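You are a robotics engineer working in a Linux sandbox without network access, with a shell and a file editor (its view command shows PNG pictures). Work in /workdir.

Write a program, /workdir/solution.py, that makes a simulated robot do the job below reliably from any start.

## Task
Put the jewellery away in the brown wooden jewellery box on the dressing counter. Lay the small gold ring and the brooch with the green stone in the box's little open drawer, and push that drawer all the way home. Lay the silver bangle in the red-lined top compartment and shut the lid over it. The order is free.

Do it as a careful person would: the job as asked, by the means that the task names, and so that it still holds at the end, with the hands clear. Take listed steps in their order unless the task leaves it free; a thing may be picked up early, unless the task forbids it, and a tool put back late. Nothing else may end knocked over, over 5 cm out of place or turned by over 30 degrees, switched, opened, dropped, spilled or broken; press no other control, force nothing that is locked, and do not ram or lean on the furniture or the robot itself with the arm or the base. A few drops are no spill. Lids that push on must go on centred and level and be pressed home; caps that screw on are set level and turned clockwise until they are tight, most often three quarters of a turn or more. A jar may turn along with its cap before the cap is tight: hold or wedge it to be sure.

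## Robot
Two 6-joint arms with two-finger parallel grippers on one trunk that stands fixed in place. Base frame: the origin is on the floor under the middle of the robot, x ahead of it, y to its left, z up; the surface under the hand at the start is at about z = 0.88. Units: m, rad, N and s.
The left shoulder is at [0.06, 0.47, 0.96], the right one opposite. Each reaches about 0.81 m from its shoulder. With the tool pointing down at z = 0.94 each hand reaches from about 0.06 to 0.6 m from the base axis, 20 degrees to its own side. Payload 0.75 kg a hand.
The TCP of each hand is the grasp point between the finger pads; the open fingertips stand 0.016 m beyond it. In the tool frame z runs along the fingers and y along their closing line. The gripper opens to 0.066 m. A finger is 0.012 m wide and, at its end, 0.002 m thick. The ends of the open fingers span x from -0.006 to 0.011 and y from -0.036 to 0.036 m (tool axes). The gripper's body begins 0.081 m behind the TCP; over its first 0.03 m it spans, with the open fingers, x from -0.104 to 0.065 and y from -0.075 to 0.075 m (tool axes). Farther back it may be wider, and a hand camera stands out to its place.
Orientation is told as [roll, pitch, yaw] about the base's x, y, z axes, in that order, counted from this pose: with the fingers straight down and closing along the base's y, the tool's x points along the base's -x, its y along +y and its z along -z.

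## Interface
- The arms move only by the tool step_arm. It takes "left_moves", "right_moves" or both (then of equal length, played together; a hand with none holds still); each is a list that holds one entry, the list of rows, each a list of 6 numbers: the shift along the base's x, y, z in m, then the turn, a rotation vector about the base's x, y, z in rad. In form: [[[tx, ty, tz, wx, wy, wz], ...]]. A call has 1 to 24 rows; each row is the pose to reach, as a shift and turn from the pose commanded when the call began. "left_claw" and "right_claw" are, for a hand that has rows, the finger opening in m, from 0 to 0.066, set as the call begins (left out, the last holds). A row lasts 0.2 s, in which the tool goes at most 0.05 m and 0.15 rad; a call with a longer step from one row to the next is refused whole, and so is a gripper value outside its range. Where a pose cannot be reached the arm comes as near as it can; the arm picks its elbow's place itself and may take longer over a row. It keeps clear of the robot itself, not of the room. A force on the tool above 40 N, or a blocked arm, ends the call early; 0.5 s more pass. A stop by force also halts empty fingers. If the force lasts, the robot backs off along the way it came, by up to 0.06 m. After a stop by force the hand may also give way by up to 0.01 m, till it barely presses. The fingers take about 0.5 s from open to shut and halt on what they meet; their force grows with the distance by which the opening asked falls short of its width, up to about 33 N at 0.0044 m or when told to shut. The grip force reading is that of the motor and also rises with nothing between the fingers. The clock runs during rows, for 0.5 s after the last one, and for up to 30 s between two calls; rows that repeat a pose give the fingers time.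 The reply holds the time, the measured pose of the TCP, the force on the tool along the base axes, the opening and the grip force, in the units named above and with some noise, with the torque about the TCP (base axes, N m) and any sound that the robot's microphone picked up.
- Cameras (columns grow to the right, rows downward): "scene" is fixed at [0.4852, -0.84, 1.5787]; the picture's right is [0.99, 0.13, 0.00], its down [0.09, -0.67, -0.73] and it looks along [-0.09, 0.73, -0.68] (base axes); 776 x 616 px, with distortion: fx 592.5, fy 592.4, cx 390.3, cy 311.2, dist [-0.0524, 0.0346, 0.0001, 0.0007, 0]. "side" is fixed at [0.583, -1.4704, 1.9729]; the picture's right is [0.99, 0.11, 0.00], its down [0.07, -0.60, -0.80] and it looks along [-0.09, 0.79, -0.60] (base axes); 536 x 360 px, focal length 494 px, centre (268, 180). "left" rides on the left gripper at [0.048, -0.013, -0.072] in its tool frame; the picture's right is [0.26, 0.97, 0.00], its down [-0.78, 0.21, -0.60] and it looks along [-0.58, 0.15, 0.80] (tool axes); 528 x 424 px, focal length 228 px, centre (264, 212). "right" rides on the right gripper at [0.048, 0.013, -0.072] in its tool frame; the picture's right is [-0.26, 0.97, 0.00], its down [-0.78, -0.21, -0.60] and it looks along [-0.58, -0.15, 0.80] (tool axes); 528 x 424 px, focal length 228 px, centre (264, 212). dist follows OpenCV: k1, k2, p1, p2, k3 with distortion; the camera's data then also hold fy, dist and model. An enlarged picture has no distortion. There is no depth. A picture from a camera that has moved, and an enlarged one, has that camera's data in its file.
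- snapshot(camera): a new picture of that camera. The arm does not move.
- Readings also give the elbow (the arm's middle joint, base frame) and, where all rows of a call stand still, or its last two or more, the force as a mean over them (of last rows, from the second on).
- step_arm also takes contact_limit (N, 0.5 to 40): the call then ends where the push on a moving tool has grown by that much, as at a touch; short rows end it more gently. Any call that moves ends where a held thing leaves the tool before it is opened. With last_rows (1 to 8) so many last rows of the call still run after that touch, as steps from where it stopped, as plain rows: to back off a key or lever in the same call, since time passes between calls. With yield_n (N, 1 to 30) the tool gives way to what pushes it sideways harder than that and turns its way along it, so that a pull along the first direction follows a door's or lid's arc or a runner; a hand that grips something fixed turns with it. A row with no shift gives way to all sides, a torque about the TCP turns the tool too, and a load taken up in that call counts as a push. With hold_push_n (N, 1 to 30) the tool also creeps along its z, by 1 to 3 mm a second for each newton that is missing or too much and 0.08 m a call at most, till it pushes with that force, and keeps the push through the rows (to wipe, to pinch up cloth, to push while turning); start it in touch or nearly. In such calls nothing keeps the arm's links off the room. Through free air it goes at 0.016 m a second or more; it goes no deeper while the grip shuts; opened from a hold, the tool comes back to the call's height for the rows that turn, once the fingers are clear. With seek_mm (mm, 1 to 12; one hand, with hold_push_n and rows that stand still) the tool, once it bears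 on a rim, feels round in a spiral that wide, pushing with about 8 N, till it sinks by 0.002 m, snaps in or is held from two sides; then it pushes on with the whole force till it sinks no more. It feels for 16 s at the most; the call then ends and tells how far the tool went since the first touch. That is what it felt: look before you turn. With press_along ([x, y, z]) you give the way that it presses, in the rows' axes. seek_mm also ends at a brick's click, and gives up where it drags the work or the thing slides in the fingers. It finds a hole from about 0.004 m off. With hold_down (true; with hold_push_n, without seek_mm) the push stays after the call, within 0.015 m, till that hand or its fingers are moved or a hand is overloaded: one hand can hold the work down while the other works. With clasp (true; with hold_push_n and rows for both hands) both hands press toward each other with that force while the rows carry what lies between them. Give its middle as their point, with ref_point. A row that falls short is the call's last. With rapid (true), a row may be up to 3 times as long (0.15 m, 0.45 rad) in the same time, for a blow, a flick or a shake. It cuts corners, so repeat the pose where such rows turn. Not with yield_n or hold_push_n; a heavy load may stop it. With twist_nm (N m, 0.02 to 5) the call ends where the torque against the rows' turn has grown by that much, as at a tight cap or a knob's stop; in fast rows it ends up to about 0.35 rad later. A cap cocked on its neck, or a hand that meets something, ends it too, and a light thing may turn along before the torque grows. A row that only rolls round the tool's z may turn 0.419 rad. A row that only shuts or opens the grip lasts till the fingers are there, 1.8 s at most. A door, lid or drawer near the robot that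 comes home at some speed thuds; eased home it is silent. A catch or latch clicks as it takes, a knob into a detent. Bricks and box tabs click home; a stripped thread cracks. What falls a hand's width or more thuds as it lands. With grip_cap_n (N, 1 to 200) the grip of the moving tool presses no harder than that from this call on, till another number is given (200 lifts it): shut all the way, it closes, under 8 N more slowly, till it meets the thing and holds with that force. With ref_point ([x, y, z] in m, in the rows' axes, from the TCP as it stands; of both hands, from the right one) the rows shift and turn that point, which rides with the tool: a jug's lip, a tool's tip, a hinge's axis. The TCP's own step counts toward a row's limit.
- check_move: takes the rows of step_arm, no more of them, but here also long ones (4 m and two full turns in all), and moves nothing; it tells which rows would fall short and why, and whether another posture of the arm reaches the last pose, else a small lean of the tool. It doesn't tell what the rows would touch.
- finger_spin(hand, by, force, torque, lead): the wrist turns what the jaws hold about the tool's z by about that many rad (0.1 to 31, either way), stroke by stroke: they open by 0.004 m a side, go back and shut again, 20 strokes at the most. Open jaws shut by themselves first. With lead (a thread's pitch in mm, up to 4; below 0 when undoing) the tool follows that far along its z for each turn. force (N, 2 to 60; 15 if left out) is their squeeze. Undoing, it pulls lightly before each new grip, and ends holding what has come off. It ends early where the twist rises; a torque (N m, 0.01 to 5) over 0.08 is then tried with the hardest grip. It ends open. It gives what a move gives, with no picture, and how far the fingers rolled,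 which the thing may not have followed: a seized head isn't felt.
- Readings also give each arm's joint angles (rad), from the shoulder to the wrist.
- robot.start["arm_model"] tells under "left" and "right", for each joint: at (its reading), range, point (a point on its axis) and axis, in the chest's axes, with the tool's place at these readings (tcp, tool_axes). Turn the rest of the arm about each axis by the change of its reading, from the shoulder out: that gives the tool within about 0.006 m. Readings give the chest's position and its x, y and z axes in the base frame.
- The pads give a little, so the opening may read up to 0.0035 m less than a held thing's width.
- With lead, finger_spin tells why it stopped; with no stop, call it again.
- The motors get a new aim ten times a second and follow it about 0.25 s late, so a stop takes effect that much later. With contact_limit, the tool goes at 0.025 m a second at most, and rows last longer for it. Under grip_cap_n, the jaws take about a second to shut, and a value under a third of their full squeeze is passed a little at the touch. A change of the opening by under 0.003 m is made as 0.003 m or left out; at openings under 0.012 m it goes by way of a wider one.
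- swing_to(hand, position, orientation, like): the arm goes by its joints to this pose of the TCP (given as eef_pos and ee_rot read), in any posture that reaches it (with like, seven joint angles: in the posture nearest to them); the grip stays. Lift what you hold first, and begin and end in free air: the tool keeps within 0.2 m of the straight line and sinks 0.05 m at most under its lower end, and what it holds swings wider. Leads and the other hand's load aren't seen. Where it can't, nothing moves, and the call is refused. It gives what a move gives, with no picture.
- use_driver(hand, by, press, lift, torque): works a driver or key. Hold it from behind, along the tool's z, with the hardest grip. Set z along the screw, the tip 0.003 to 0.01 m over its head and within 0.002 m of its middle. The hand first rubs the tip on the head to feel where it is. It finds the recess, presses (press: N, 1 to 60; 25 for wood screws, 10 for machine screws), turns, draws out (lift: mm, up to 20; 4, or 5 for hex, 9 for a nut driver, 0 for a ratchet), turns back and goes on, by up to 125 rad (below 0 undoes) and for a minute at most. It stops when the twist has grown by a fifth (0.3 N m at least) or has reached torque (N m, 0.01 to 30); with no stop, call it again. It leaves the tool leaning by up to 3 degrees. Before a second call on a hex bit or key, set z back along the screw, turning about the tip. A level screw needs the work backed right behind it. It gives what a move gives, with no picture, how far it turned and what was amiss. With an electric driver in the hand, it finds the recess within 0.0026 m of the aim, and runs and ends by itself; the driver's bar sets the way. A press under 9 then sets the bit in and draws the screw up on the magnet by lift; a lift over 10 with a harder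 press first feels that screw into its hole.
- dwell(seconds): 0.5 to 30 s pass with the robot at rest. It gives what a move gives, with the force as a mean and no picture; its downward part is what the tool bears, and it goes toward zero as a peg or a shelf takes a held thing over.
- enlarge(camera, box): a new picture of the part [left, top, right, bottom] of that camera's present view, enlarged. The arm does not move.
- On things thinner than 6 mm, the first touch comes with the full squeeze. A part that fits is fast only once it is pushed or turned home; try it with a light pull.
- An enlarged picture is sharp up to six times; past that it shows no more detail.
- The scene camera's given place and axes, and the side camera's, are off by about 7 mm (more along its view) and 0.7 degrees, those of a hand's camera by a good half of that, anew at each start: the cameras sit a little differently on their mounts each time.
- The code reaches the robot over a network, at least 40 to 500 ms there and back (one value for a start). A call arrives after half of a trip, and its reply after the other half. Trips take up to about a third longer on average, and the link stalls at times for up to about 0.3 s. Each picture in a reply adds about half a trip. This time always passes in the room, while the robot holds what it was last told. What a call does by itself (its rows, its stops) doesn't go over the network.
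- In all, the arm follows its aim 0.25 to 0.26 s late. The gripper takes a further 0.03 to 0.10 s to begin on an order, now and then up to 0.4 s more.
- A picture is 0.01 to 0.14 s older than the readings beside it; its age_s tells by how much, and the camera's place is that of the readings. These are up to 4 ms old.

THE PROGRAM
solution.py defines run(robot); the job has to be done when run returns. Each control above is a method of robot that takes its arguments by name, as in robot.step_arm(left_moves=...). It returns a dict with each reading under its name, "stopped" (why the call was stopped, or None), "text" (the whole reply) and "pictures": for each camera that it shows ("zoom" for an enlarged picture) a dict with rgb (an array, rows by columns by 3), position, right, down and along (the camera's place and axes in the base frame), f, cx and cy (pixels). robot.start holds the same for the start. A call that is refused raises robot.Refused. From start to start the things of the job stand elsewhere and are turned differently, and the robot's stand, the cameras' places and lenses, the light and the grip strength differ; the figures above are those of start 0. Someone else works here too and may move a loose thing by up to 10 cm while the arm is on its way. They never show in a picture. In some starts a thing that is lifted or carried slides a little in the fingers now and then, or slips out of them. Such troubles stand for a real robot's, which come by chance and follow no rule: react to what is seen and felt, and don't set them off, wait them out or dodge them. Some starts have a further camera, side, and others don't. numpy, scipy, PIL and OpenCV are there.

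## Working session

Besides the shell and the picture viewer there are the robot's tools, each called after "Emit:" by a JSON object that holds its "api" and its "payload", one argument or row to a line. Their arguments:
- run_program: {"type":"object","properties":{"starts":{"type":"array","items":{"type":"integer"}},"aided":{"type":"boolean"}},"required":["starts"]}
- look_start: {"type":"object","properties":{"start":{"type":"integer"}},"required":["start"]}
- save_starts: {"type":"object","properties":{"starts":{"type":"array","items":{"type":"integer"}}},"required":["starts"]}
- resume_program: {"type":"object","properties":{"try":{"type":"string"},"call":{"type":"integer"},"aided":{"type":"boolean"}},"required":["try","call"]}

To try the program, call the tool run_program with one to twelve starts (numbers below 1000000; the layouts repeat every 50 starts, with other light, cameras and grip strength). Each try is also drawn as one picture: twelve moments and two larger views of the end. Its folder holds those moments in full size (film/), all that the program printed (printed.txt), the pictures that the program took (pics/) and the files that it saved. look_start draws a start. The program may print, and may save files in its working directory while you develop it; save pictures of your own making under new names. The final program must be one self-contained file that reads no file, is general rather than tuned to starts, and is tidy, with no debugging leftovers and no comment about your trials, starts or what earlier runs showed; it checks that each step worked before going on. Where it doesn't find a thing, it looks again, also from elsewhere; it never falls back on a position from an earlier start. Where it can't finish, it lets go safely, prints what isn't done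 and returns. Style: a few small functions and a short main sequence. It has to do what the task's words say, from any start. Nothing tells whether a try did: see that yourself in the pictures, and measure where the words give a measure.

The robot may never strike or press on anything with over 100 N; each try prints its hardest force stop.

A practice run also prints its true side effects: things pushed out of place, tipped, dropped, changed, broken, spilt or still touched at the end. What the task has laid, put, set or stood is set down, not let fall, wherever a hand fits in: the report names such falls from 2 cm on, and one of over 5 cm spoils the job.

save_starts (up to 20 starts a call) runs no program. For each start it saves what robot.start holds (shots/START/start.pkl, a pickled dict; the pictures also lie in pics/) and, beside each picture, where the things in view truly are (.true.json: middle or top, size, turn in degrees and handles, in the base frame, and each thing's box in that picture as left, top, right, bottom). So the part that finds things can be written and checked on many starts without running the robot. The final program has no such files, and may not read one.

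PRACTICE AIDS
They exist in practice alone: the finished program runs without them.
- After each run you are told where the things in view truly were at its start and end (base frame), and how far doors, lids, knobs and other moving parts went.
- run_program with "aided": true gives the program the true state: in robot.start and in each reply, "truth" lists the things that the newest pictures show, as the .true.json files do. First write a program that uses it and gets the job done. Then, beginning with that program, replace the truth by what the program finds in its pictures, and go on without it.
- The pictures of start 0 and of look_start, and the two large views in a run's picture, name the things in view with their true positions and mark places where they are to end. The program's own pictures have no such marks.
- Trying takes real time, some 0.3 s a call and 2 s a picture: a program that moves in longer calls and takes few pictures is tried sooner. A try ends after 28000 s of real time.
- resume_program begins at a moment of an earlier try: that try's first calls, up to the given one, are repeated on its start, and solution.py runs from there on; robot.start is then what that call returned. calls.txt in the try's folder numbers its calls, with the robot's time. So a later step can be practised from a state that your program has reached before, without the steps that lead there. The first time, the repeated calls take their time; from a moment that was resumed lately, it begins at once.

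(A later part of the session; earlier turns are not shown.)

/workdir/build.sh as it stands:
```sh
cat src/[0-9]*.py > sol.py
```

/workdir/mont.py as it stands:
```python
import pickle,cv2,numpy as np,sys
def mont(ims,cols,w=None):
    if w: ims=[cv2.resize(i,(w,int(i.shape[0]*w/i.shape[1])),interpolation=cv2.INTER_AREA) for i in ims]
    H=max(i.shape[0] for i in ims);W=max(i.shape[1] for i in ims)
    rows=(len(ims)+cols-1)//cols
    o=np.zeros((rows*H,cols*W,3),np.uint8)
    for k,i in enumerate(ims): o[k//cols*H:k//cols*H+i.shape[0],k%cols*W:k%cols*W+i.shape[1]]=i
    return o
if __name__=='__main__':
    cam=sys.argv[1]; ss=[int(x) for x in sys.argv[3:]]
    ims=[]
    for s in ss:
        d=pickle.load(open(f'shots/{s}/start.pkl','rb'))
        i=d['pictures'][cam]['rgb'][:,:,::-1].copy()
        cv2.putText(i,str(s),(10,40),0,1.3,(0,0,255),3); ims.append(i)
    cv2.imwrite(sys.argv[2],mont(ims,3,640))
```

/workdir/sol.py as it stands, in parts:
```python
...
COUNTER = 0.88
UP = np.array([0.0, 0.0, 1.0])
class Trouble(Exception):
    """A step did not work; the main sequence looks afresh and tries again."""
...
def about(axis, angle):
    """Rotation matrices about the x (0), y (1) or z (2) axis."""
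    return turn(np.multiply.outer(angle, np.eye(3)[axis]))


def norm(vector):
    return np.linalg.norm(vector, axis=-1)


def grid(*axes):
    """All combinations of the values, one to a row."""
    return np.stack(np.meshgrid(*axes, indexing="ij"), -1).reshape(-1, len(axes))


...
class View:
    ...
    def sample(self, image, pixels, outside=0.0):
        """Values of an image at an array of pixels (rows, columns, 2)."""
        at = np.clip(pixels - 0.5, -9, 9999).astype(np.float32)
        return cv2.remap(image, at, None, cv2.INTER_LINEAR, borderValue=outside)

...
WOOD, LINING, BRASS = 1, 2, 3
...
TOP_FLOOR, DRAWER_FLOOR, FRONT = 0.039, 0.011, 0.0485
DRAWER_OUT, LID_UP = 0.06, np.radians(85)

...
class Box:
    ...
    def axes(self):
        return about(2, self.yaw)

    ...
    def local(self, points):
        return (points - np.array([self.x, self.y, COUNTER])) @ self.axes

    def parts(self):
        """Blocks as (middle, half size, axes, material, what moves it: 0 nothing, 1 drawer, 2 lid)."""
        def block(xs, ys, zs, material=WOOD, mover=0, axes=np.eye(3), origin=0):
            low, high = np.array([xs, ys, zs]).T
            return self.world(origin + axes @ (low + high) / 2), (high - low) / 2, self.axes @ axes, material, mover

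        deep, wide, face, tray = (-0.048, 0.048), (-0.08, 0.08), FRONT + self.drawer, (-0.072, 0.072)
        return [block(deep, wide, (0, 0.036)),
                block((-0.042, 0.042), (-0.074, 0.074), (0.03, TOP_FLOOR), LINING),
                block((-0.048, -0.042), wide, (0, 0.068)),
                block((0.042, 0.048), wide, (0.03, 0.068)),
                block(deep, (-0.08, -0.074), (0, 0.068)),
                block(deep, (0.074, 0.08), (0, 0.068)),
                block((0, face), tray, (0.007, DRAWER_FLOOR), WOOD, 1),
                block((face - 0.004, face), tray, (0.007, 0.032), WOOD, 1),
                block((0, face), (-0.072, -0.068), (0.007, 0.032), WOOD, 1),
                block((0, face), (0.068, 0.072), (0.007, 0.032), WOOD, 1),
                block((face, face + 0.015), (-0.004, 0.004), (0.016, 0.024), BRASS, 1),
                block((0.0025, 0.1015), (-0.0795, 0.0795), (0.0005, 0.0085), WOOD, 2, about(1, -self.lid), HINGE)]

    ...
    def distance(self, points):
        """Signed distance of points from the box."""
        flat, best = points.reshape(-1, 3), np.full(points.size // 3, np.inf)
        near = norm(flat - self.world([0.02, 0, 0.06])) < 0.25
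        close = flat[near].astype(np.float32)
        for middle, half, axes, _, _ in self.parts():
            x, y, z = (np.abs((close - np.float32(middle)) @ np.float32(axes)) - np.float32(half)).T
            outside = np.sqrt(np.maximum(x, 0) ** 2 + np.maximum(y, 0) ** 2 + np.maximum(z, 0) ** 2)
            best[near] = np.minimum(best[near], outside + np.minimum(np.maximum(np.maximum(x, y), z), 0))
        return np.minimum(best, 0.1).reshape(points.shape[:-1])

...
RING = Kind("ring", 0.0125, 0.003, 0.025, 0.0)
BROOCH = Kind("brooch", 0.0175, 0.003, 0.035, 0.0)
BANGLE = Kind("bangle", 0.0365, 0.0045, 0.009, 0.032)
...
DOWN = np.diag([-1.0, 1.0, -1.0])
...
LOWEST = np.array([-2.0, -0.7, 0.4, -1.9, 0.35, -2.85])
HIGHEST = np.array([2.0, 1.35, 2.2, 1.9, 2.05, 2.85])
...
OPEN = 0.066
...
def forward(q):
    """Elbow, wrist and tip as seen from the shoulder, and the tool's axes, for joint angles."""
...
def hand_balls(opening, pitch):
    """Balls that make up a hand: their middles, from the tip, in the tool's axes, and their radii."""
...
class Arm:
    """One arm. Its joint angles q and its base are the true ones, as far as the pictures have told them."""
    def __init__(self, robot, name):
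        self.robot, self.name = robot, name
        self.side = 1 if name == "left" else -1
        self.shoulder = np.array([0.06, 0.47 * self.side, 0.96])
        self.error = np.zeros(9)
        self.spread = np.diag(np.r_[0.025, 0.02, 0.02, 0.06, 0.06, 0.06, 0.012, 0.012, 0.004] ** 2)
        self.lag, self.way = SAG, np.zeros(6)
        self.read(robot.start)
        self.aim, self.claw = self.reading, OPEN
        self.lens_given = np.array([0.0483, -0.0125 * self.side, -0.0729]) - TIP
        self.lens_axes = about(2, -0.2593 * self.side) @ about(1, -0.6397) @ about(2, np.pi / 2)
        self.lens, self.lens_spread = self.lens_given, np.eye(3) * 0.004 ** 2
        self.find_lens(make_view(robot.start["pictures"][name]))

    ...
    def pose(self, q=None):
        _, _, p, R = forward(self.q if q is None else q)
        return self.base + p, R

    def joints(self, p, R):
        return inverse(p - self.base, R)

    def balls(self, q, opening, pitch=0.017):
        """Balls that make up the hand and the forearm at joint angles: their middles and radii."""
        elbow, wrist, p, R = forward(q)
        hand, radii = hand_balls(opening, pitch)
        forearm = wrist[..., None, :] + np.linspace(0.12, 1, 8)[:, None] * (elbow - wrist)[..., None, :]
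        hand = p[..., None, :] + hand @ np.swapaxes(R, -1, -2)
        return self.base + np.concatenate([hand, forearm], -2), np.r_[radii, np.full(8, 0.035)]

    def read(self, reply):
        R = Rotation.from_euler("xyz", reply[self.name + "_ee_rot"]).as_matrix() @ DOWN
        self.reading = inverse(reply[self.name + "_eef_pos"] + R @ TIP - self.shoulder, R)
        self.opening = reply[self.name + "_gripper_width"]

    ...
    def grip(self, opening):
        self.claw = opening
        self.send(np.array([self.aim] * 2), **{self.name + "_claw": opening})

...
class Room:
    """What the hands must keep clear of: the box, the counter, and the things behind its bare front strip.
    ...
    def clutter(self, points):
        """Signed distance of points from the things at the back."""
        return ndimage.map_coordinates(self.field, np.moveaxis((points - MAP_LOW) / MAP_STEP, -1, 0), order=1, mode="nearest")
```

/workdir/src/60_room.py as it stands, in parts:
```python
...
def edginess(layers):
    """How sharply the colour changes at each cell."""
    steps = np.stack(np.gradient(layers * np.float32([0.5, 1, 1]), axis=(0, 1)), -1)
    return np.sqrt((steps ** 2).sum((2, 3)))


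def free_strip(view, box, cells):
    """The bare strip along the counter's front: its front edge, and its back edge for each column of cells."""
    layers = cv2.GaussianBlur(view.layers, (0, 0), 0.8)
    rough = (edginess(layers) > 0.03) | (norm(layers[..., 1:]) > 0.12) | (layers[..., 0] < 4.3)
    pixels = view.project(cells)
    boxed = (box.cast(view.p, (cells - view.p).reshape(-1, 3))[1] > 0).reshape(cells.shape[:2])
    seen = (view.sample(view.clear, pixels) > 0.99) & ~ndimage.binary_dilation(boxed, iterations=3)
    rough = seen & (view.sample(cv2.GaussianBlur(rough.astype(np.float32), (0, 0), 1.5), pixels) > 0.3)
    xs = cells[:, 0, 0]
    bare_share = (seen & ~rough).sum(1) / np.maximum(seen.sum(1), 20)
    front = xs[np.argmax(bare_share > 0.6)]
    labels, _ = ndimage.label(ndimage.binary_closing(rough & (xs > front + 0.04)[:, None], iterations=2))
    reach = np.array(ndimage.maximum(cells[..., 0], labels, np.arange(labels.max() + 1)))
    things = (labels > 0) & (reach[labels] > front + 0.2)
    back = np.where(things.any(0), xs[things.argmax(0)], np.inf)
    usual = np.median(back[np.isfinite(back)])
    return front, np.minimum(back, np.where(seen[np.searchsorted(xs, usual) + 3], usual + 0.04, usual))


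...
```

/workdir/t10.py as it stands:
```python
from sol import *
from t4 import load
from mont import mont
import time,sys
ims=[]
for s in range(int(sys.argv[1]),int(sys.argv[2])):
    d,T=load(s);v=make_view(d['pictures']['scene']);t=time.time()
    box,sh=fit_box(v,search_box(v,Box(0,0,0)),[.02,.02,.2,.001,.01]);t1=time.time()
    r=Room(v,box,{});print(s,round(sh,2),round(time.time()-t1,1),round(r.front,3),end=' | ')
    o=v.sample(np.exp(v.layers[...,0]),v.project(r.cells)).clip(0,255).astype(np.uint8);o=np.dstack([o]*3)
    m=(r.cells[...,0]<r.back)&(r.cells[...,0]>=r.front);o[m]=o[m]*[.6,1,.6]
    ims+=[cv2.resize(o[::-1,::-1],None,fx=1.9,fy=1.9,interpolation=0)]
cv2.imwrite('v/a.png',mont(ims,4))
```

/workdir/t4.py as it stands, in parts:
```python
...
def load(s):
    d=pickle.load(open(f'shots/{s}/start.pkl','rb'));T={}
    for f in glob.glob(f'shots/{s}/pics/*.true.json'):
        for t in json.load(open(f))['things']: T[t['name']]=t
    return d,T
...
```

View /workdir/v/a.png

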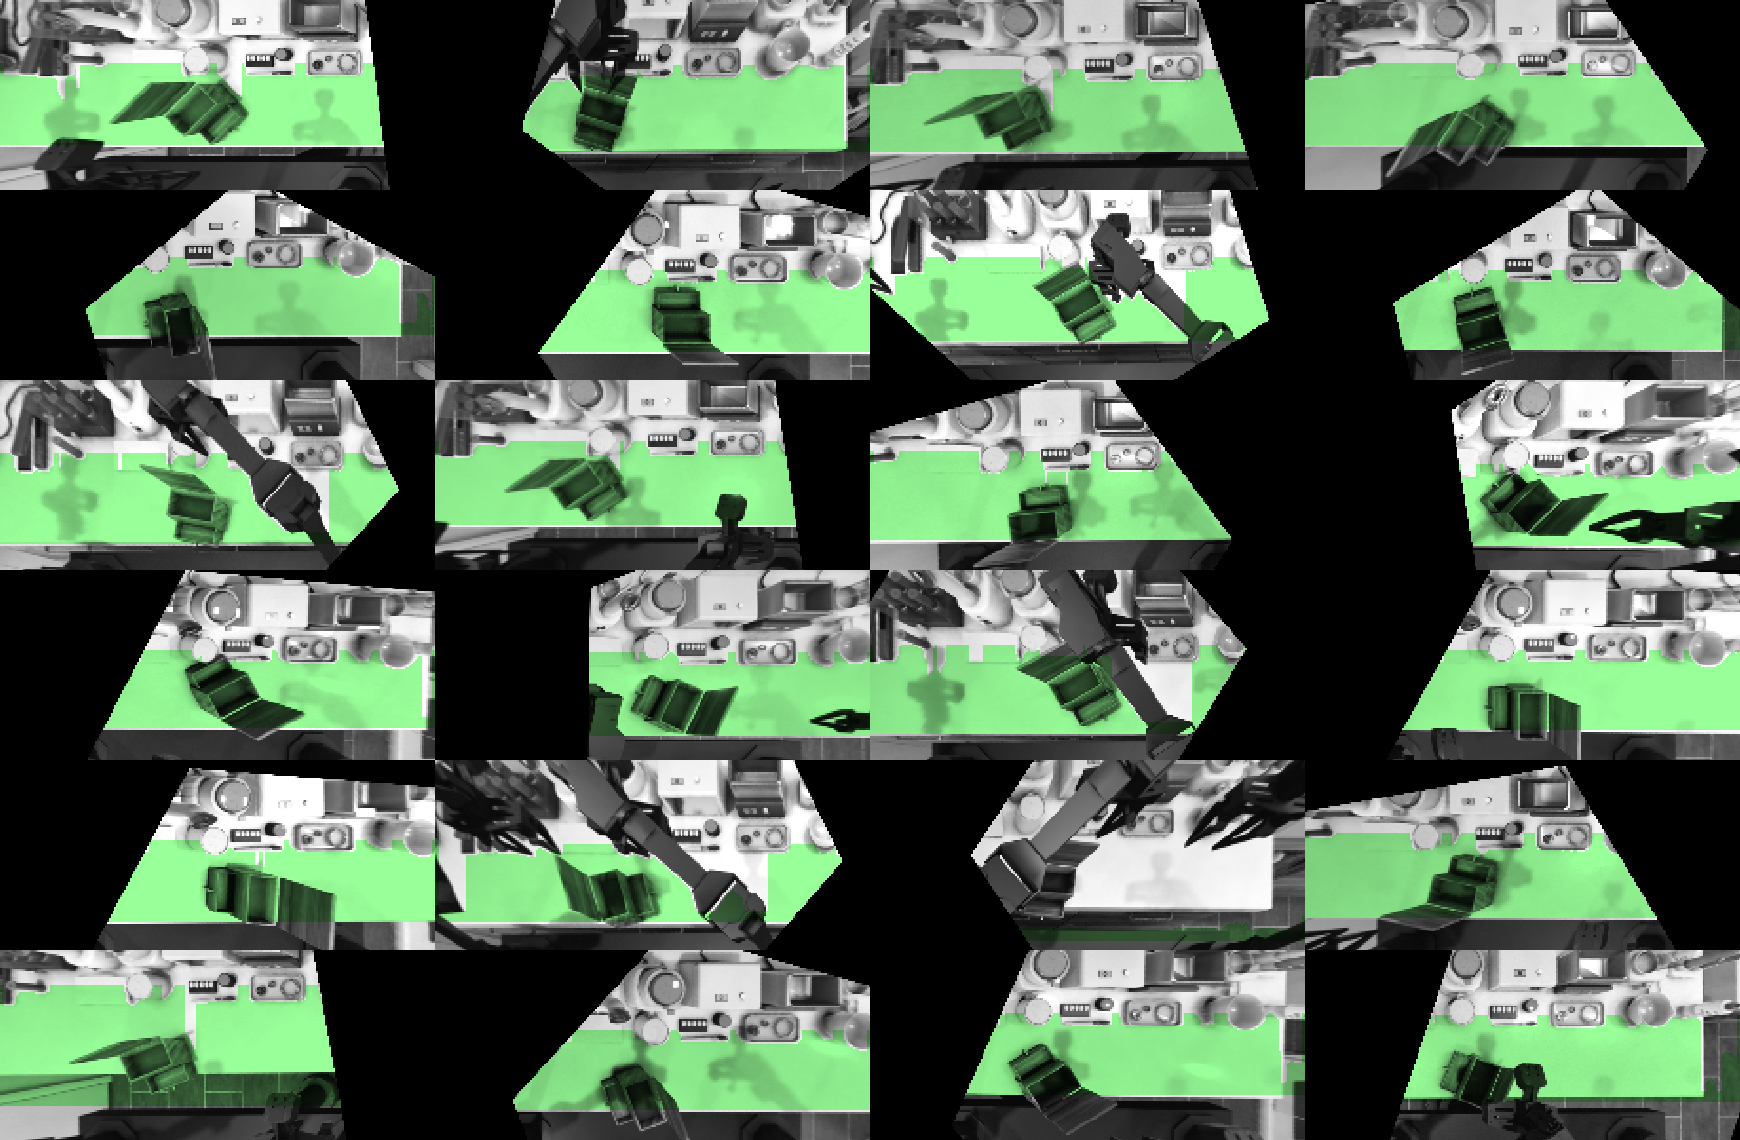

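```bash
cd /workdir; python3 - <<'E'
p='src/60_room.py';s=open(p).read()
s=s.replace("edginess(layers) > 0.03","edginess(layers) > 0.055")
s=s.replace('''    bare_share = (seen & ~rough).sum(1) / np.maximum(seen.sum(1), 20)
    front = xs[np.argmax(bare_share > 0.6)]
''','''    light = (np.exp(view.sample(layers[..., 0], pixels)) * seen).sum(1) / np.maximum(seen.sum(1), 1)
    front = xs[np.argmax(ndimage.gaussian_filter1d(light, 2, order=1) * (xs < box.x) * (xs > box.x - 0.22))]
''')
s=s.replace("things = (labels > 0) & (reach[labels] > front + 0.2)","things = (labels > 0) & (reach[labels] > front + 0.24)")
open(p,'w').write(s)
E
sh build.sh; python3 t10.py 16 40
```

```text
16 0.77 0.6 0.198 | 17 0.96 0.3 0.191 | 18 0.12 0.5 0.135 | 19 0.87 0.5 0.212 | 20 0.91 0.4 0.345 | 21 0.91 0.5 0.205 | 22 0.66 0.5 0.254 | 23 0.72 0.5 0.254 | 24 0.88 0.5 0.191 | 25 0.94 0.5 0.261 | 26 0.9 0.6 0.191 | 27 0.89 0.4 0.275 | 28 0.92 0.5 0.212 | 29 0.91 0.4 0.184 | 30 0.87 0.5 0.254 | 31 0.95 0.5 0.198 | 32 0.97 0.5 0.205 | 33 0.9 0.4 0.205 | 34 0.82 0.5 0.205 | 35 0.76 0.5 0.191 | 36 0.84 0.4 0.205 | 37 0.2 0.5 0.247 | 38 0.85 0.5 0.247 | 39 0.93 0.4 0.212 | 
```

View /workdir/v/a.png

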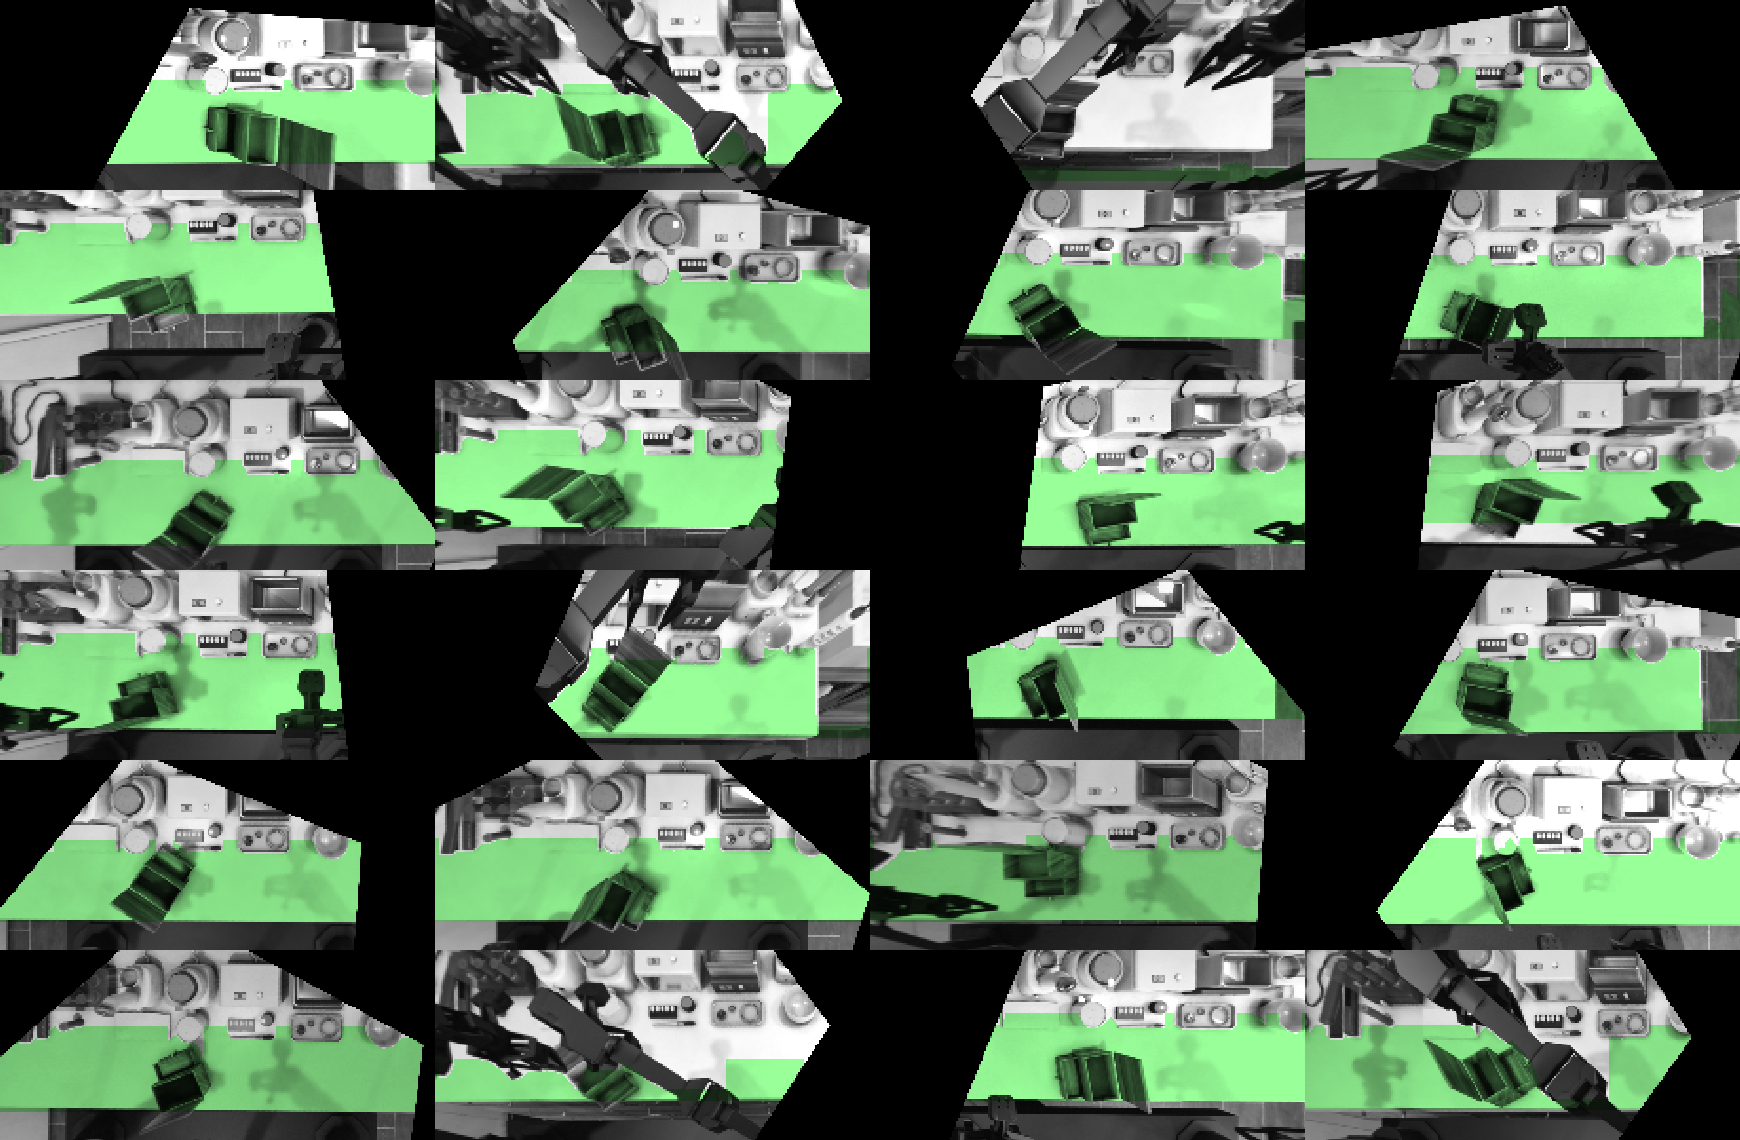

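```bash
cd /workdir; python3 - <<'E'
p='src/30_box.py';s=open(p).read()
s=s.replace("block(deep, wide, (0, 0.036))","block(deep, wide, (0, 0.03))")
s=s.replace("block((0, face), tray, (0.007, DRAWER_FLOOR), WOOD, 1),\n                ","")
s=s.replace('''        return [block(deep, wide, (0, 0.03)),
                block((-0.042, 0.042), (-0.074, 0.074), (0.03, TOP_FLOOR), LINING),
''','''        return [block((-0.042, 0.042), (-0.074, 0.074), (0.03, TOP_FLOOR), LINING),
                block((0, face), tray, (0.007, DRAWER_FLOOR), WOOD, 1),
                block(deep, wide, (0, 0.03)),
''')
s=s.replace('"""Signed distance of points from the box."""','"""Signed distance of points from the box, its two floors left out."""')
s=s.replace("for middle, half, axes, _, _ in self.parts():\n            x, y, z","for middle, half, axes, _, _ in self.parts()[2:]:\n            x, y, z")
s=s.replace("DRAWER_OUT, LID_UP = 0.06, np.radians(85)","DRAWER_OUT, LID_UP = 0.06, np.radians(85)")
open(p,'w').write(s)
p='src/50_arm.py';s=open(p).read()
s=s.replace('''        self.aim, self.claw = self.reading, OPEN
''','''        self.aim, self.load, self.knows_box = self.reading, None, False
''')
s=s.replace('''        """Balls that make up the hand and the forearm at joint angles: their middles and radii."""
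        elbow, wrist, p, R = forward(q)
        hand, radii = hand_balls(opening, pitch)
        forearm = wrist[..., None, :] + np.linspace(0.12, 1, 8)[:, None] * (elbow - wrist)[..., None, :]
        hand = p[..., None, :] + hand @ np.swapaxes(R, -1, -2)
        return self.base + np.concatenate([hand, forearm], -2), np.r_[radii, np.full(8, 0.035)]
''','''        """Balls that make up the hand and the forearm, the larger the farther from the tip: middles and radii."""
        elbow, wrist, p, R = forward(q)
        hand, radii = hand_balls(opening, pitch)
        radii = np.r_[radii + np.minimum(0.006 - 0.08 * hand[:, 2], 0.02), np.full(8, 0.06)]
        forearm = wrist[..., None, :] + np.linspace(0.12, 1, 8)[:, None] * (elbow - wrist)[..., None, :]
        hand = p[..., None, :] + hand @ np.swapaxes(R, -1, -2)
        return self.base + np.concatenate([hand, forearm], -2), radii
''')
s=s.replace('''        self.claw = opening
''','')
open(p,'w').write(s)
E
cat >> src/60_room.py <<'E'

    def distance(self, points):
        return np.minimum(np.minimum(self.box.distance(points), self.clutter(points)), points[..., 2] - COUNTER + 0.008)
E
cat > src/70_plan.py <<'E'

# ---------------------------------------------------------------- choosing poses and paths

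YAWS, TILTS = np.radians(np.arange(0, 360, 15)), np.radians(np.arange(-45, 46, 7.5))
# The tool's axes by [yaw, roll, pitch]. Without roll the fingers close along a level line.
TURNS = about(2, YAWS)[:, None, None] @ about(0, TILTS)[:, None] @ about(1, TILTS) @ DOWN
LEVEL = TURNS[:, len(TILTS) // 2, None]
# The cost of laying a piece down askew, by the tool's [roll, pitch] and the pitch at which it was taken.
ASKEW = (np.arccos(np.cos(TILTS)[:, None, None] * np.cos(TILTS[:, None] - TILTS)) / 0.24) ** 3
SPARE = 0.012
HOVER = 0.035


def cheapest(costs, what):
    """The index of the least cost, if that is bearable."""
    if not costs.min() < 40:
        raise Trouble(f"no hand can {what}")
    return np.unravel_index(costs.argmin(), costs.shape)


def strain(q):
    """The cost of a posture. It grows near the joints' ends, most of all as the elbow straightens."""
    slack = np.minimum(q - LOWEST, HIGHEST - q)
    cost = 2 * (np.maximum(1 - slack / [0.1, 0.1, 0.4, 0.8, 0.2, 0.15], 0) ** 2).sum(-1)
    return np.where(slack.min(-1) >= 0, cost, np.inf)


def rate(arm, room, p, R, opening, margin=0.0, rise=HOVER):
    """The cost of poses, by the arm's strain there and a little above, and by lack of room."""
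    q = arm.joints(p, R)
    cost = (strain(q) + strain(arm.joints(p + rise * UP, R))) / 2
    possible = np.isfinite(cost)
    points, radii = arm.balls(q[possible], opening, 0.01)
    cost[possible] += (np.maximum(radii + margin - room.distance(points), 0).max(-1) / 0.0025) ** 2
    return cost


def resting_tip(kind, place, R, middle, askew=0.0):
    """Where the tip is when a piece, held with its middle at that point of the tool, is down on a place."""
    way = (R @ middle[..., None])[..., 0]
    fingers = 0.005 * np.abs(R[..., 2, 0]) + kind.width / 2 * np.abs(R[..., 2, 1])
    way[..., 2] = -np.maximum(kind.half + kind.radius * np.sin(askew) - way[..., 2], fingers)
    return place - way


def grip_points(kind):
    """The ways to hold a piece: its middle in the tool's axes. A bangle may hang out to either side."""
    return np.array([[0, side * kind.offset, -0.0045] for side in ((1, -1) if kind.offset else (1,))])


def rate_holds(arm, room, kind, places, turns):
    """The costs of holding a piece on places, by [place, grip point, yaw, roll, pitch]."""
    p = resting_tip(kind, places[:, None, None, None, None], turns, grip_points(kind)[:, None, None, None])
    return rate(arm, room, p, np.broadcast_to(turns, p.shape + (3,)), kind.width + SPARE)


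def rate_taking(arm, room, kind, places):
    """The costs of taking a piece from places, by [place, grip point, yaw, pitch]."""
    return rate_holds(arm, room, kind, places, LEVEL)[:, :, :, 0] + (TILTS / 0.5) ** 2


def rate_laying(arm, room, kind, places):
    """The least costs of laying a piece on any of the places, by [grip point, pitch at which it is taken]."""
    return (rate_holds(arm, room, kind, places, TURNS).min((0, 2))[..., None] + ASKEW).min((1, 2))


def homes(box, kind, laid):
    """The places in the box where a piece may go, given those laid before."""
    if kind is BANGLE:
        return box.world(grid([0], [-0.02, 0, 0.02], [TOP_FLOOR]))
    places = grid([0.074, 0.079], np.array([-0.04, -0.03, -0.02, 0.02, 0.03, 0.04]), [DRAWER_FLOOR])
    for other in laid.values():
        places = places[norm(places - other) > 0.045]
    return box.world(places)


def staging_places(room, arms, loose):
    """Bare spots of the counter that are near to the given arms."""
    places = grid(np.arange(room.front + 0.07, 0.6, 0.025), np.arange(-0.35, 0.36, 0.025), [COUNTER])
    space = np.min([room.clutter(places) + 0.015, room.box.distance(places + 0.02 * UP)]
                   + [norm(places - place) - 0.03 for place in loose], 0)
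    reach = np.max([norm(places - arm.base) for arm in arms], 0)
    cost = np.where(space > 0.06, np.maximum(reach, 0.45) - 0.5 * np.minimum(space, 0.1), 9)
    return places[np.argsort(cost)[:24:2]]


def viewpoint(arm, room, target, distances, favourite):
    """Joint angles that show a target above the fingers, if possible from the favourite direction."""
    R = TURNS[::2].reshape(-1, 3, 3)
    sight = R @ arm.lens_axes @ about(0, 0.33) @ UP
    distances = np.array(distances)[:, None]
    p = target - distances[..., None] * sight - R @ arm.lens
    R = np.broadcast_to(R, p.shape + (3,))
    q = arm.joints(p, R)
    cost = rate(arm, room, p, R, OPEN, 0.03, 0) + 8 * norm(sight + favourite) ** 2 + 15 * (distances - distances[0])
    return q[cheapest(cost + 0.4 * norm(q - arm.q), "look there")]


def find_path(arm, room, goal):
    """Joint angles that lead clear of everything to the goal. A load is kept low and over the counter."""
    knots = np.linspace(arm.q, goal, 5)
    blend = np.array([np.interp(np.linspace(0, 4, 41), range(5), e) for e in np.eye(5)]).T[1:]

    def lack_and_cost(paths):
        q = blend @ paths
        points, radii = arm.balls(q, arm.opening, 0.028)
        lack = (radii - room.distance(points)).max(-1)
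        tip, R = arm.pose(q)
        cost = norm(np.diff(paths, axis=1) * [1, 1, 1, 0.7, 0.5, 0.3]).sum(1)
        if arm.load:
            rim = tip[..., None, :] + arm.load.rim() @ np.swapaxes(R, -1, -2)
            lack = np.maximum(lack, (0.01 - room.distance(rim)).max(-1))
            cost += (12 * tip[..., 2] + 60 * np.maximum(room.front + 0.05 - tip[..., 0], 0)).mean(1)
        return lack.max(1), cost + (np.maximum(lack / 0.01 + 2, 0) ** 3).sum(1) / 8

    if not arm.load and lack_and_cost(knots[None])[0][0] < -0.02:
        return knots[1:]
    chance, best = np.random.default_rng(0), knots
    for size in 0.72 ** np.arange(9):
        noise = chance.normal(size=(70, 1, 6)) + 0.7 * chance.normal(size=(70, 5, 6))
        noise[0], noise[:, [0, -1]] = 0, 0
        paths = np.clip(best + size * noise * [0.1, 0.2, 0.2, 0.12, 0.2, 0.25], np.minimum(LOWEST, knots), np.maximum(HIGHEST, knots))
        lack, cost = lack_and_cost(paths)
        best, lack = paths[cost.argmin()], lack[cost.argmin()]
    if lack > 0.008:
        raise Trouble(f"no clear way for the {arm.name} arm")
    return best[1:]
E
cat > t11.py <<'E'
from sol import *
from t4 import load
import time,sys
np.set_printoptions(precision=2,suppress=True,linewidth=190)
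class R_: pass
def world(s):
    d,T=load(s);r=R_();r.start=d
    arms=[Arm(r,h) for h in('right','left')]
    t=T['jewel box'];box=Box(*t['top'][:2],np.radians(t['yaw']-90))
    pieces={k:np.array(T[k.name]['centre'])*[1,1,0]+[0,0,.884] for k in(RING,BROOCH,BANGLE)}
    rx=T['ring']['centre'][0];ry=T['ring']['centre'][1]
    import sol
    def fs(view,box,cells):
        y=cells[0,:,1];return rx-.325,np.where(abs(y-ry-.425)<.045,rx-.052,rx-.055)
    sol.free_strip=fs
    return arms,Room(None,box,pieces),pieces
if __name__=='__main__':
 for s in range(int(sys.argv[1]),int(sys.argv[2])):
    try: arms,room,pieces=world(s)
    except KeyError: continue
    t=time.time();out=[];laid={}
    for k in(RING,BROOCH,BANGLE):
        H=homes(room.box,k,laid)
        take=rate_taking(arms[0],room,k,pieces[k][None])[0].min(1)
        lay=[rate_laying(a,room,k,H) for a in arms]
        S=staging_places(room,arms,pieces.values());tk=[rate_taking(a,room,k,S).min(2) for a in arms]
        first=(take+tk[0]-(TILTS/.5)**2).min((1,2));rel=[(first+(tk[i]+lay[i]).min((1,2))).min() for i in(0,1)]
        c=np.array([(take+lay[0]).min(),*rel]);out+=[k.name[:3],c.round(1),'lay',np.array([l.min() for l in lay]).round(1),'|']
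        a=arms[int(np.argmin(c+[0,4,4])==2)];cc=rate_holds(a,room,k,H,TURNS)+ASKEW.min(2)
        if k is RING: laid[k]=room.box.local(H[np.unravel_index(cc.argmin(),cc.shape)[0]])
    print(s,*out,round(time.time()-t),flush=True)
E
sh build.sh; (python3 t11.py 0 20 > o1.txt & python3 t11.py 20 40 > o2.txt; wait; cat o1.txt o2.txt)
```

```text
0 rin [0.8 0.7 3.6] lay [0.  0.2] | bro [0.5 0.4 4.7] lay [0.2 1.7] | ban [1.3 1.3 2.3] lay [0.4 0.4] | 25
1 rin [13.4 14.   0.7] lay [11.4  0. ] | bro [39.8 40.1  0.5] lay [37.2  0.2] | ban [15.8 15.8  0.9] lay [13.6  0.3] | 26
2 rin [ 9.9 10.5  0.7] lay [7.9 0. ] | bro [25.6 25.7  0.4] lay [22.9  0.2] | ban [54.9 54.9  0.8] lay [52.5  0.3] | 24
3 rin [0.8 1.1 0.8] lay [0.2 0. ] | bro [0.8 1.  0.5] lay [0.4 0. ] | ban [11.6 11.6  0.8] lay [10.3  0.3] | 26
4 rin [56.9 57.6  0.7] lay [54.3  0. ] | bro [54.  54.2  0.4] lay [51.8  0.1] | ban [40.1 40.1  0.9] lay [39.5  0.3] | 29
5 rin [ 0.9  2.4 11.7] lay [ 0.  10.7] | bro [ 0.4  3.  13.1] lay [ 0.2 11.9] | ban [0.6 1.4 8.2] lay [0.1 6.6] | 31
6 rin [ 0.8  0.7 19.6] lay [0. 0.] | bro [ 0.3  0.3 27.9] lay [0.2 0.4] | ban [0.7 0.7 4.5] lay [0.3 0.3] | 28
7 rin [20.9 21.2  0.4] lay [19.2  0. ] | bro [134.  134.3   0.5] lay [131.4   0.2] | ban [25.4 25.4  0.7] lay [23.   0.3] | 30
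8 rin [0.8 0.7 7. ] lay [0. 0.] | bro [0.5 0.6 6.9] lay [0.2 0. ] | ban [1.2 1.2 4. ] lay [0.6 0.3] | 30
9 rin [ 9.4 10.   0.7] lay [7.6 0. ] | bro [8.1 8.2 0.4] lay [6.7 0.2] | ban [31.1 31.1  0.8] lay [28.5  0.3] | 29
10 rin [13.1 13.4  0.4] lay [12.2  0. ] | bro [69.3 69.5  0.6] lay [67.3  0.2] | ban [15.1 15.1  1. ] lay [13.5  0.4] | 29
11 rin [12.2 12.8  1.4] lay [11.3  0. ] | bro [50.8 50.9  1.2] lay [50.6  0.2] | ban [44.6 44.6  0.7] lay [42.2  0.1] | 25
12 rin [13.7 13.7  1.5] lay [12.8  0.2] | bro [12.8 12.8  6.8] lay [12.5  5.4] | ban [11.  11.   1.9] lay [9.9 1.3] | 22
13 rin [12.  12.6  1.5] lay [11.1  0. ] | bro [10.8 11.   1.6] lay [10.5  0.2] | ban [4.9 4.9 2.4] lay [4.2 0.3] | 31
14 rin [0.4 2.6 1.4] lay [0.  0.2] | bro [0.5 2.8 3.4] lay [0.2 1.6] | ban [0.6 1.4 1.3] lay [0.1 0.3] | 29
15 rin [10.9 11.3  7.3] lay [10.  0.] | bro [18.1 18.4  8.6] lay [17.6  0. ] | ban [12.4 12.4  3.9] lay [11.3  0.1] | 27
16 rin [4.3 3.1 0.9] lay [2.4 0. ] | bro [5.7 5.2 0.9] lay [5.1 0. ] | ban [2.2 2.2 1.5] lay [1.7 0.3] | 26
17 rin [0.8 0.7 1.5] lay [0.  0.1] | bro [0.4 0.5 1.5] lay [0.2 0.3] | ban [0.8 0.8 1. ] lay [0.3 0.3] | 28
18 rin [6.5 7.1 0.7] lay [5.8 0. ] | bro [ 9.8 10.1  0.5] lay [7.9 0.1] | ban [9.  9.  0.9] lay [7.9 0.3] | 29
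19 rin [13.5 13.8  0.4] lay [12.6  0. ] | bro [84.3 84.5  0.4] lay [82.6  0.2] | ban [15.7 15.7  0.9] lay [13.5  0.3] | 21
20 rin [8.7 9.7 2. ] lay [6.8 0. ] | bro [ 8.8 10.2  2.2] lay [7.1 0.2] | ban [18.7 19.4  1.7] lay [16.5  0.4] | 28
21 rin [15.1 13.4  2.5] lay [12.7  0. ] | bro [14.1 14.4  2.2] lay [13.6  0.2] | ban [10. 10.  1.] lay [8.9 0.3] | 27
22 rin [88.8 89.4  0.7] lay [85.9  0. ] | bro [inf inf 0.5] lay [inf 0.2] | ban [48.2 48.2  0.9] lay [45.8  0.3] | 25
23 rin [457.8 458.4   0.7] lay [454.9   0. ] | bro [494.4 494.6   0.5] lay [491.5   0.2] | ban [63.6 63.6  1. ] lay [61.1  0.4] | 31
24 rin [0.8 0.7 2.8] lay [0.  0.1] | bro [1.  1.3 3. ] lay [0.4 0.1] | ban [1.5 1.5 2.5] lay [0.6 0.3] | 28
25 rin [0.9 1.5 0.7] lay [0.3 0. ] | bro [3.2 3.3 0.8] lay [2.6 0.2] | ban [14.7 14.7  1. ] lay [13.3  0.4] | 29
26 rin [0.8 2.1 1.3] lay [0. 0.] | bro [0.1 2.6 1.9] lay [0.  0.2] | ban [0.9 1.6 1.8] lay [0.3 0.7] | 31
27 rin [3.1 2.8 0.7] lay [1.9 0. ] | bro [8.7 8.8 0.5] lay [7.6 0.2] | ban [4.8 4.8 1. ] lay [4.2 0.4] | 24
28 rin [49.4 49.8  0.4] lay [46.8  0. ] | bro [inf inf 0.5] lay [inf 0.2] | ban [47.7 47.7  0.9] lay [45.2  0.3] | 27
29 rin [12.4 12.8  0.7] lay [11.5  0.2] | bro [26.3 26.5  0.9] lay [23.9  0.5] | ban [14.5 14.5  1.1] lay [12.9  0.5] | 32
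30 rin [18.9 19.5  0.9] lay [17.3  0. ] | bro [18.9 19.2  0.6] lay [17.3  0.1] | ban [27.3 27.3  1.2] lay [24.7  0.6] | 29
31 rin [12.3 12.6  0.4] lay [11.4  0. ] | bro [13.4 13.6  0.4] lay [12.5  0.2] | ban [16.1 16.1  0.8] lay [13.9  0.3] | 25
32 rin [13.4 13.8  0.4] lay [11.4  0. ] | bro [55.1 55.3  1.5] lay [52.5  1.3] | ban [17.9 17.9  0.8] lay [15.6  0.3] | 35
33 rin [0.8 0.7 1.2] lay [0. 0.] | bro [0.4 0.5 0.9] lay [0.2 0.2] | ban [2.6 2.6 1. ] lay [1.8 0.3] | 29
34 rin [1.  1.5 0.7] lay [0.3 0. ] | bro [3.2 3.5 0.6] lay [2.6 0.2] | ban [7.6 7.6 0.8] lay [6.2 0.3] | 25
35 rin [0.8 0.9 5. ] lay [0.1 3.8] | bro [0.9 1.  5.6] lay [0.4 4.9] | ban [2.7 2.7 2.7] lay [2.  2.1] | 17
36 rin [18.2 18.8  1.1] lay [17.3  0. ] | bro [54.1 54.2  0.5] lay [53.   0.2] | ban [18.5 18.5  1. ] lay [16.6  0.4] | 28
37 rin [0.8 1.4 0.7] lay [0.2 0. ] | bro [1.4 1.5 0.7] lay [0.8 0.2] | ban [10.4 10.4  1. ] lay [8.8 0.4] | 27
38 rin [12.5 12.3 10.2] lay [11.6  0. ] | bro [16.4 16.4 10.1] lay [15.9  0. ] | ban [8.6 8.6 7.1] lay [7.5 0.4] | 22
39 rin [0.8 0.7 3.9] lay [0.  0.8] | bro [0.4 0.5 3.7] lay [0.3 0.8] | ban [0.7 0.7 1.3] lay [0.3 0.6] | 25
```

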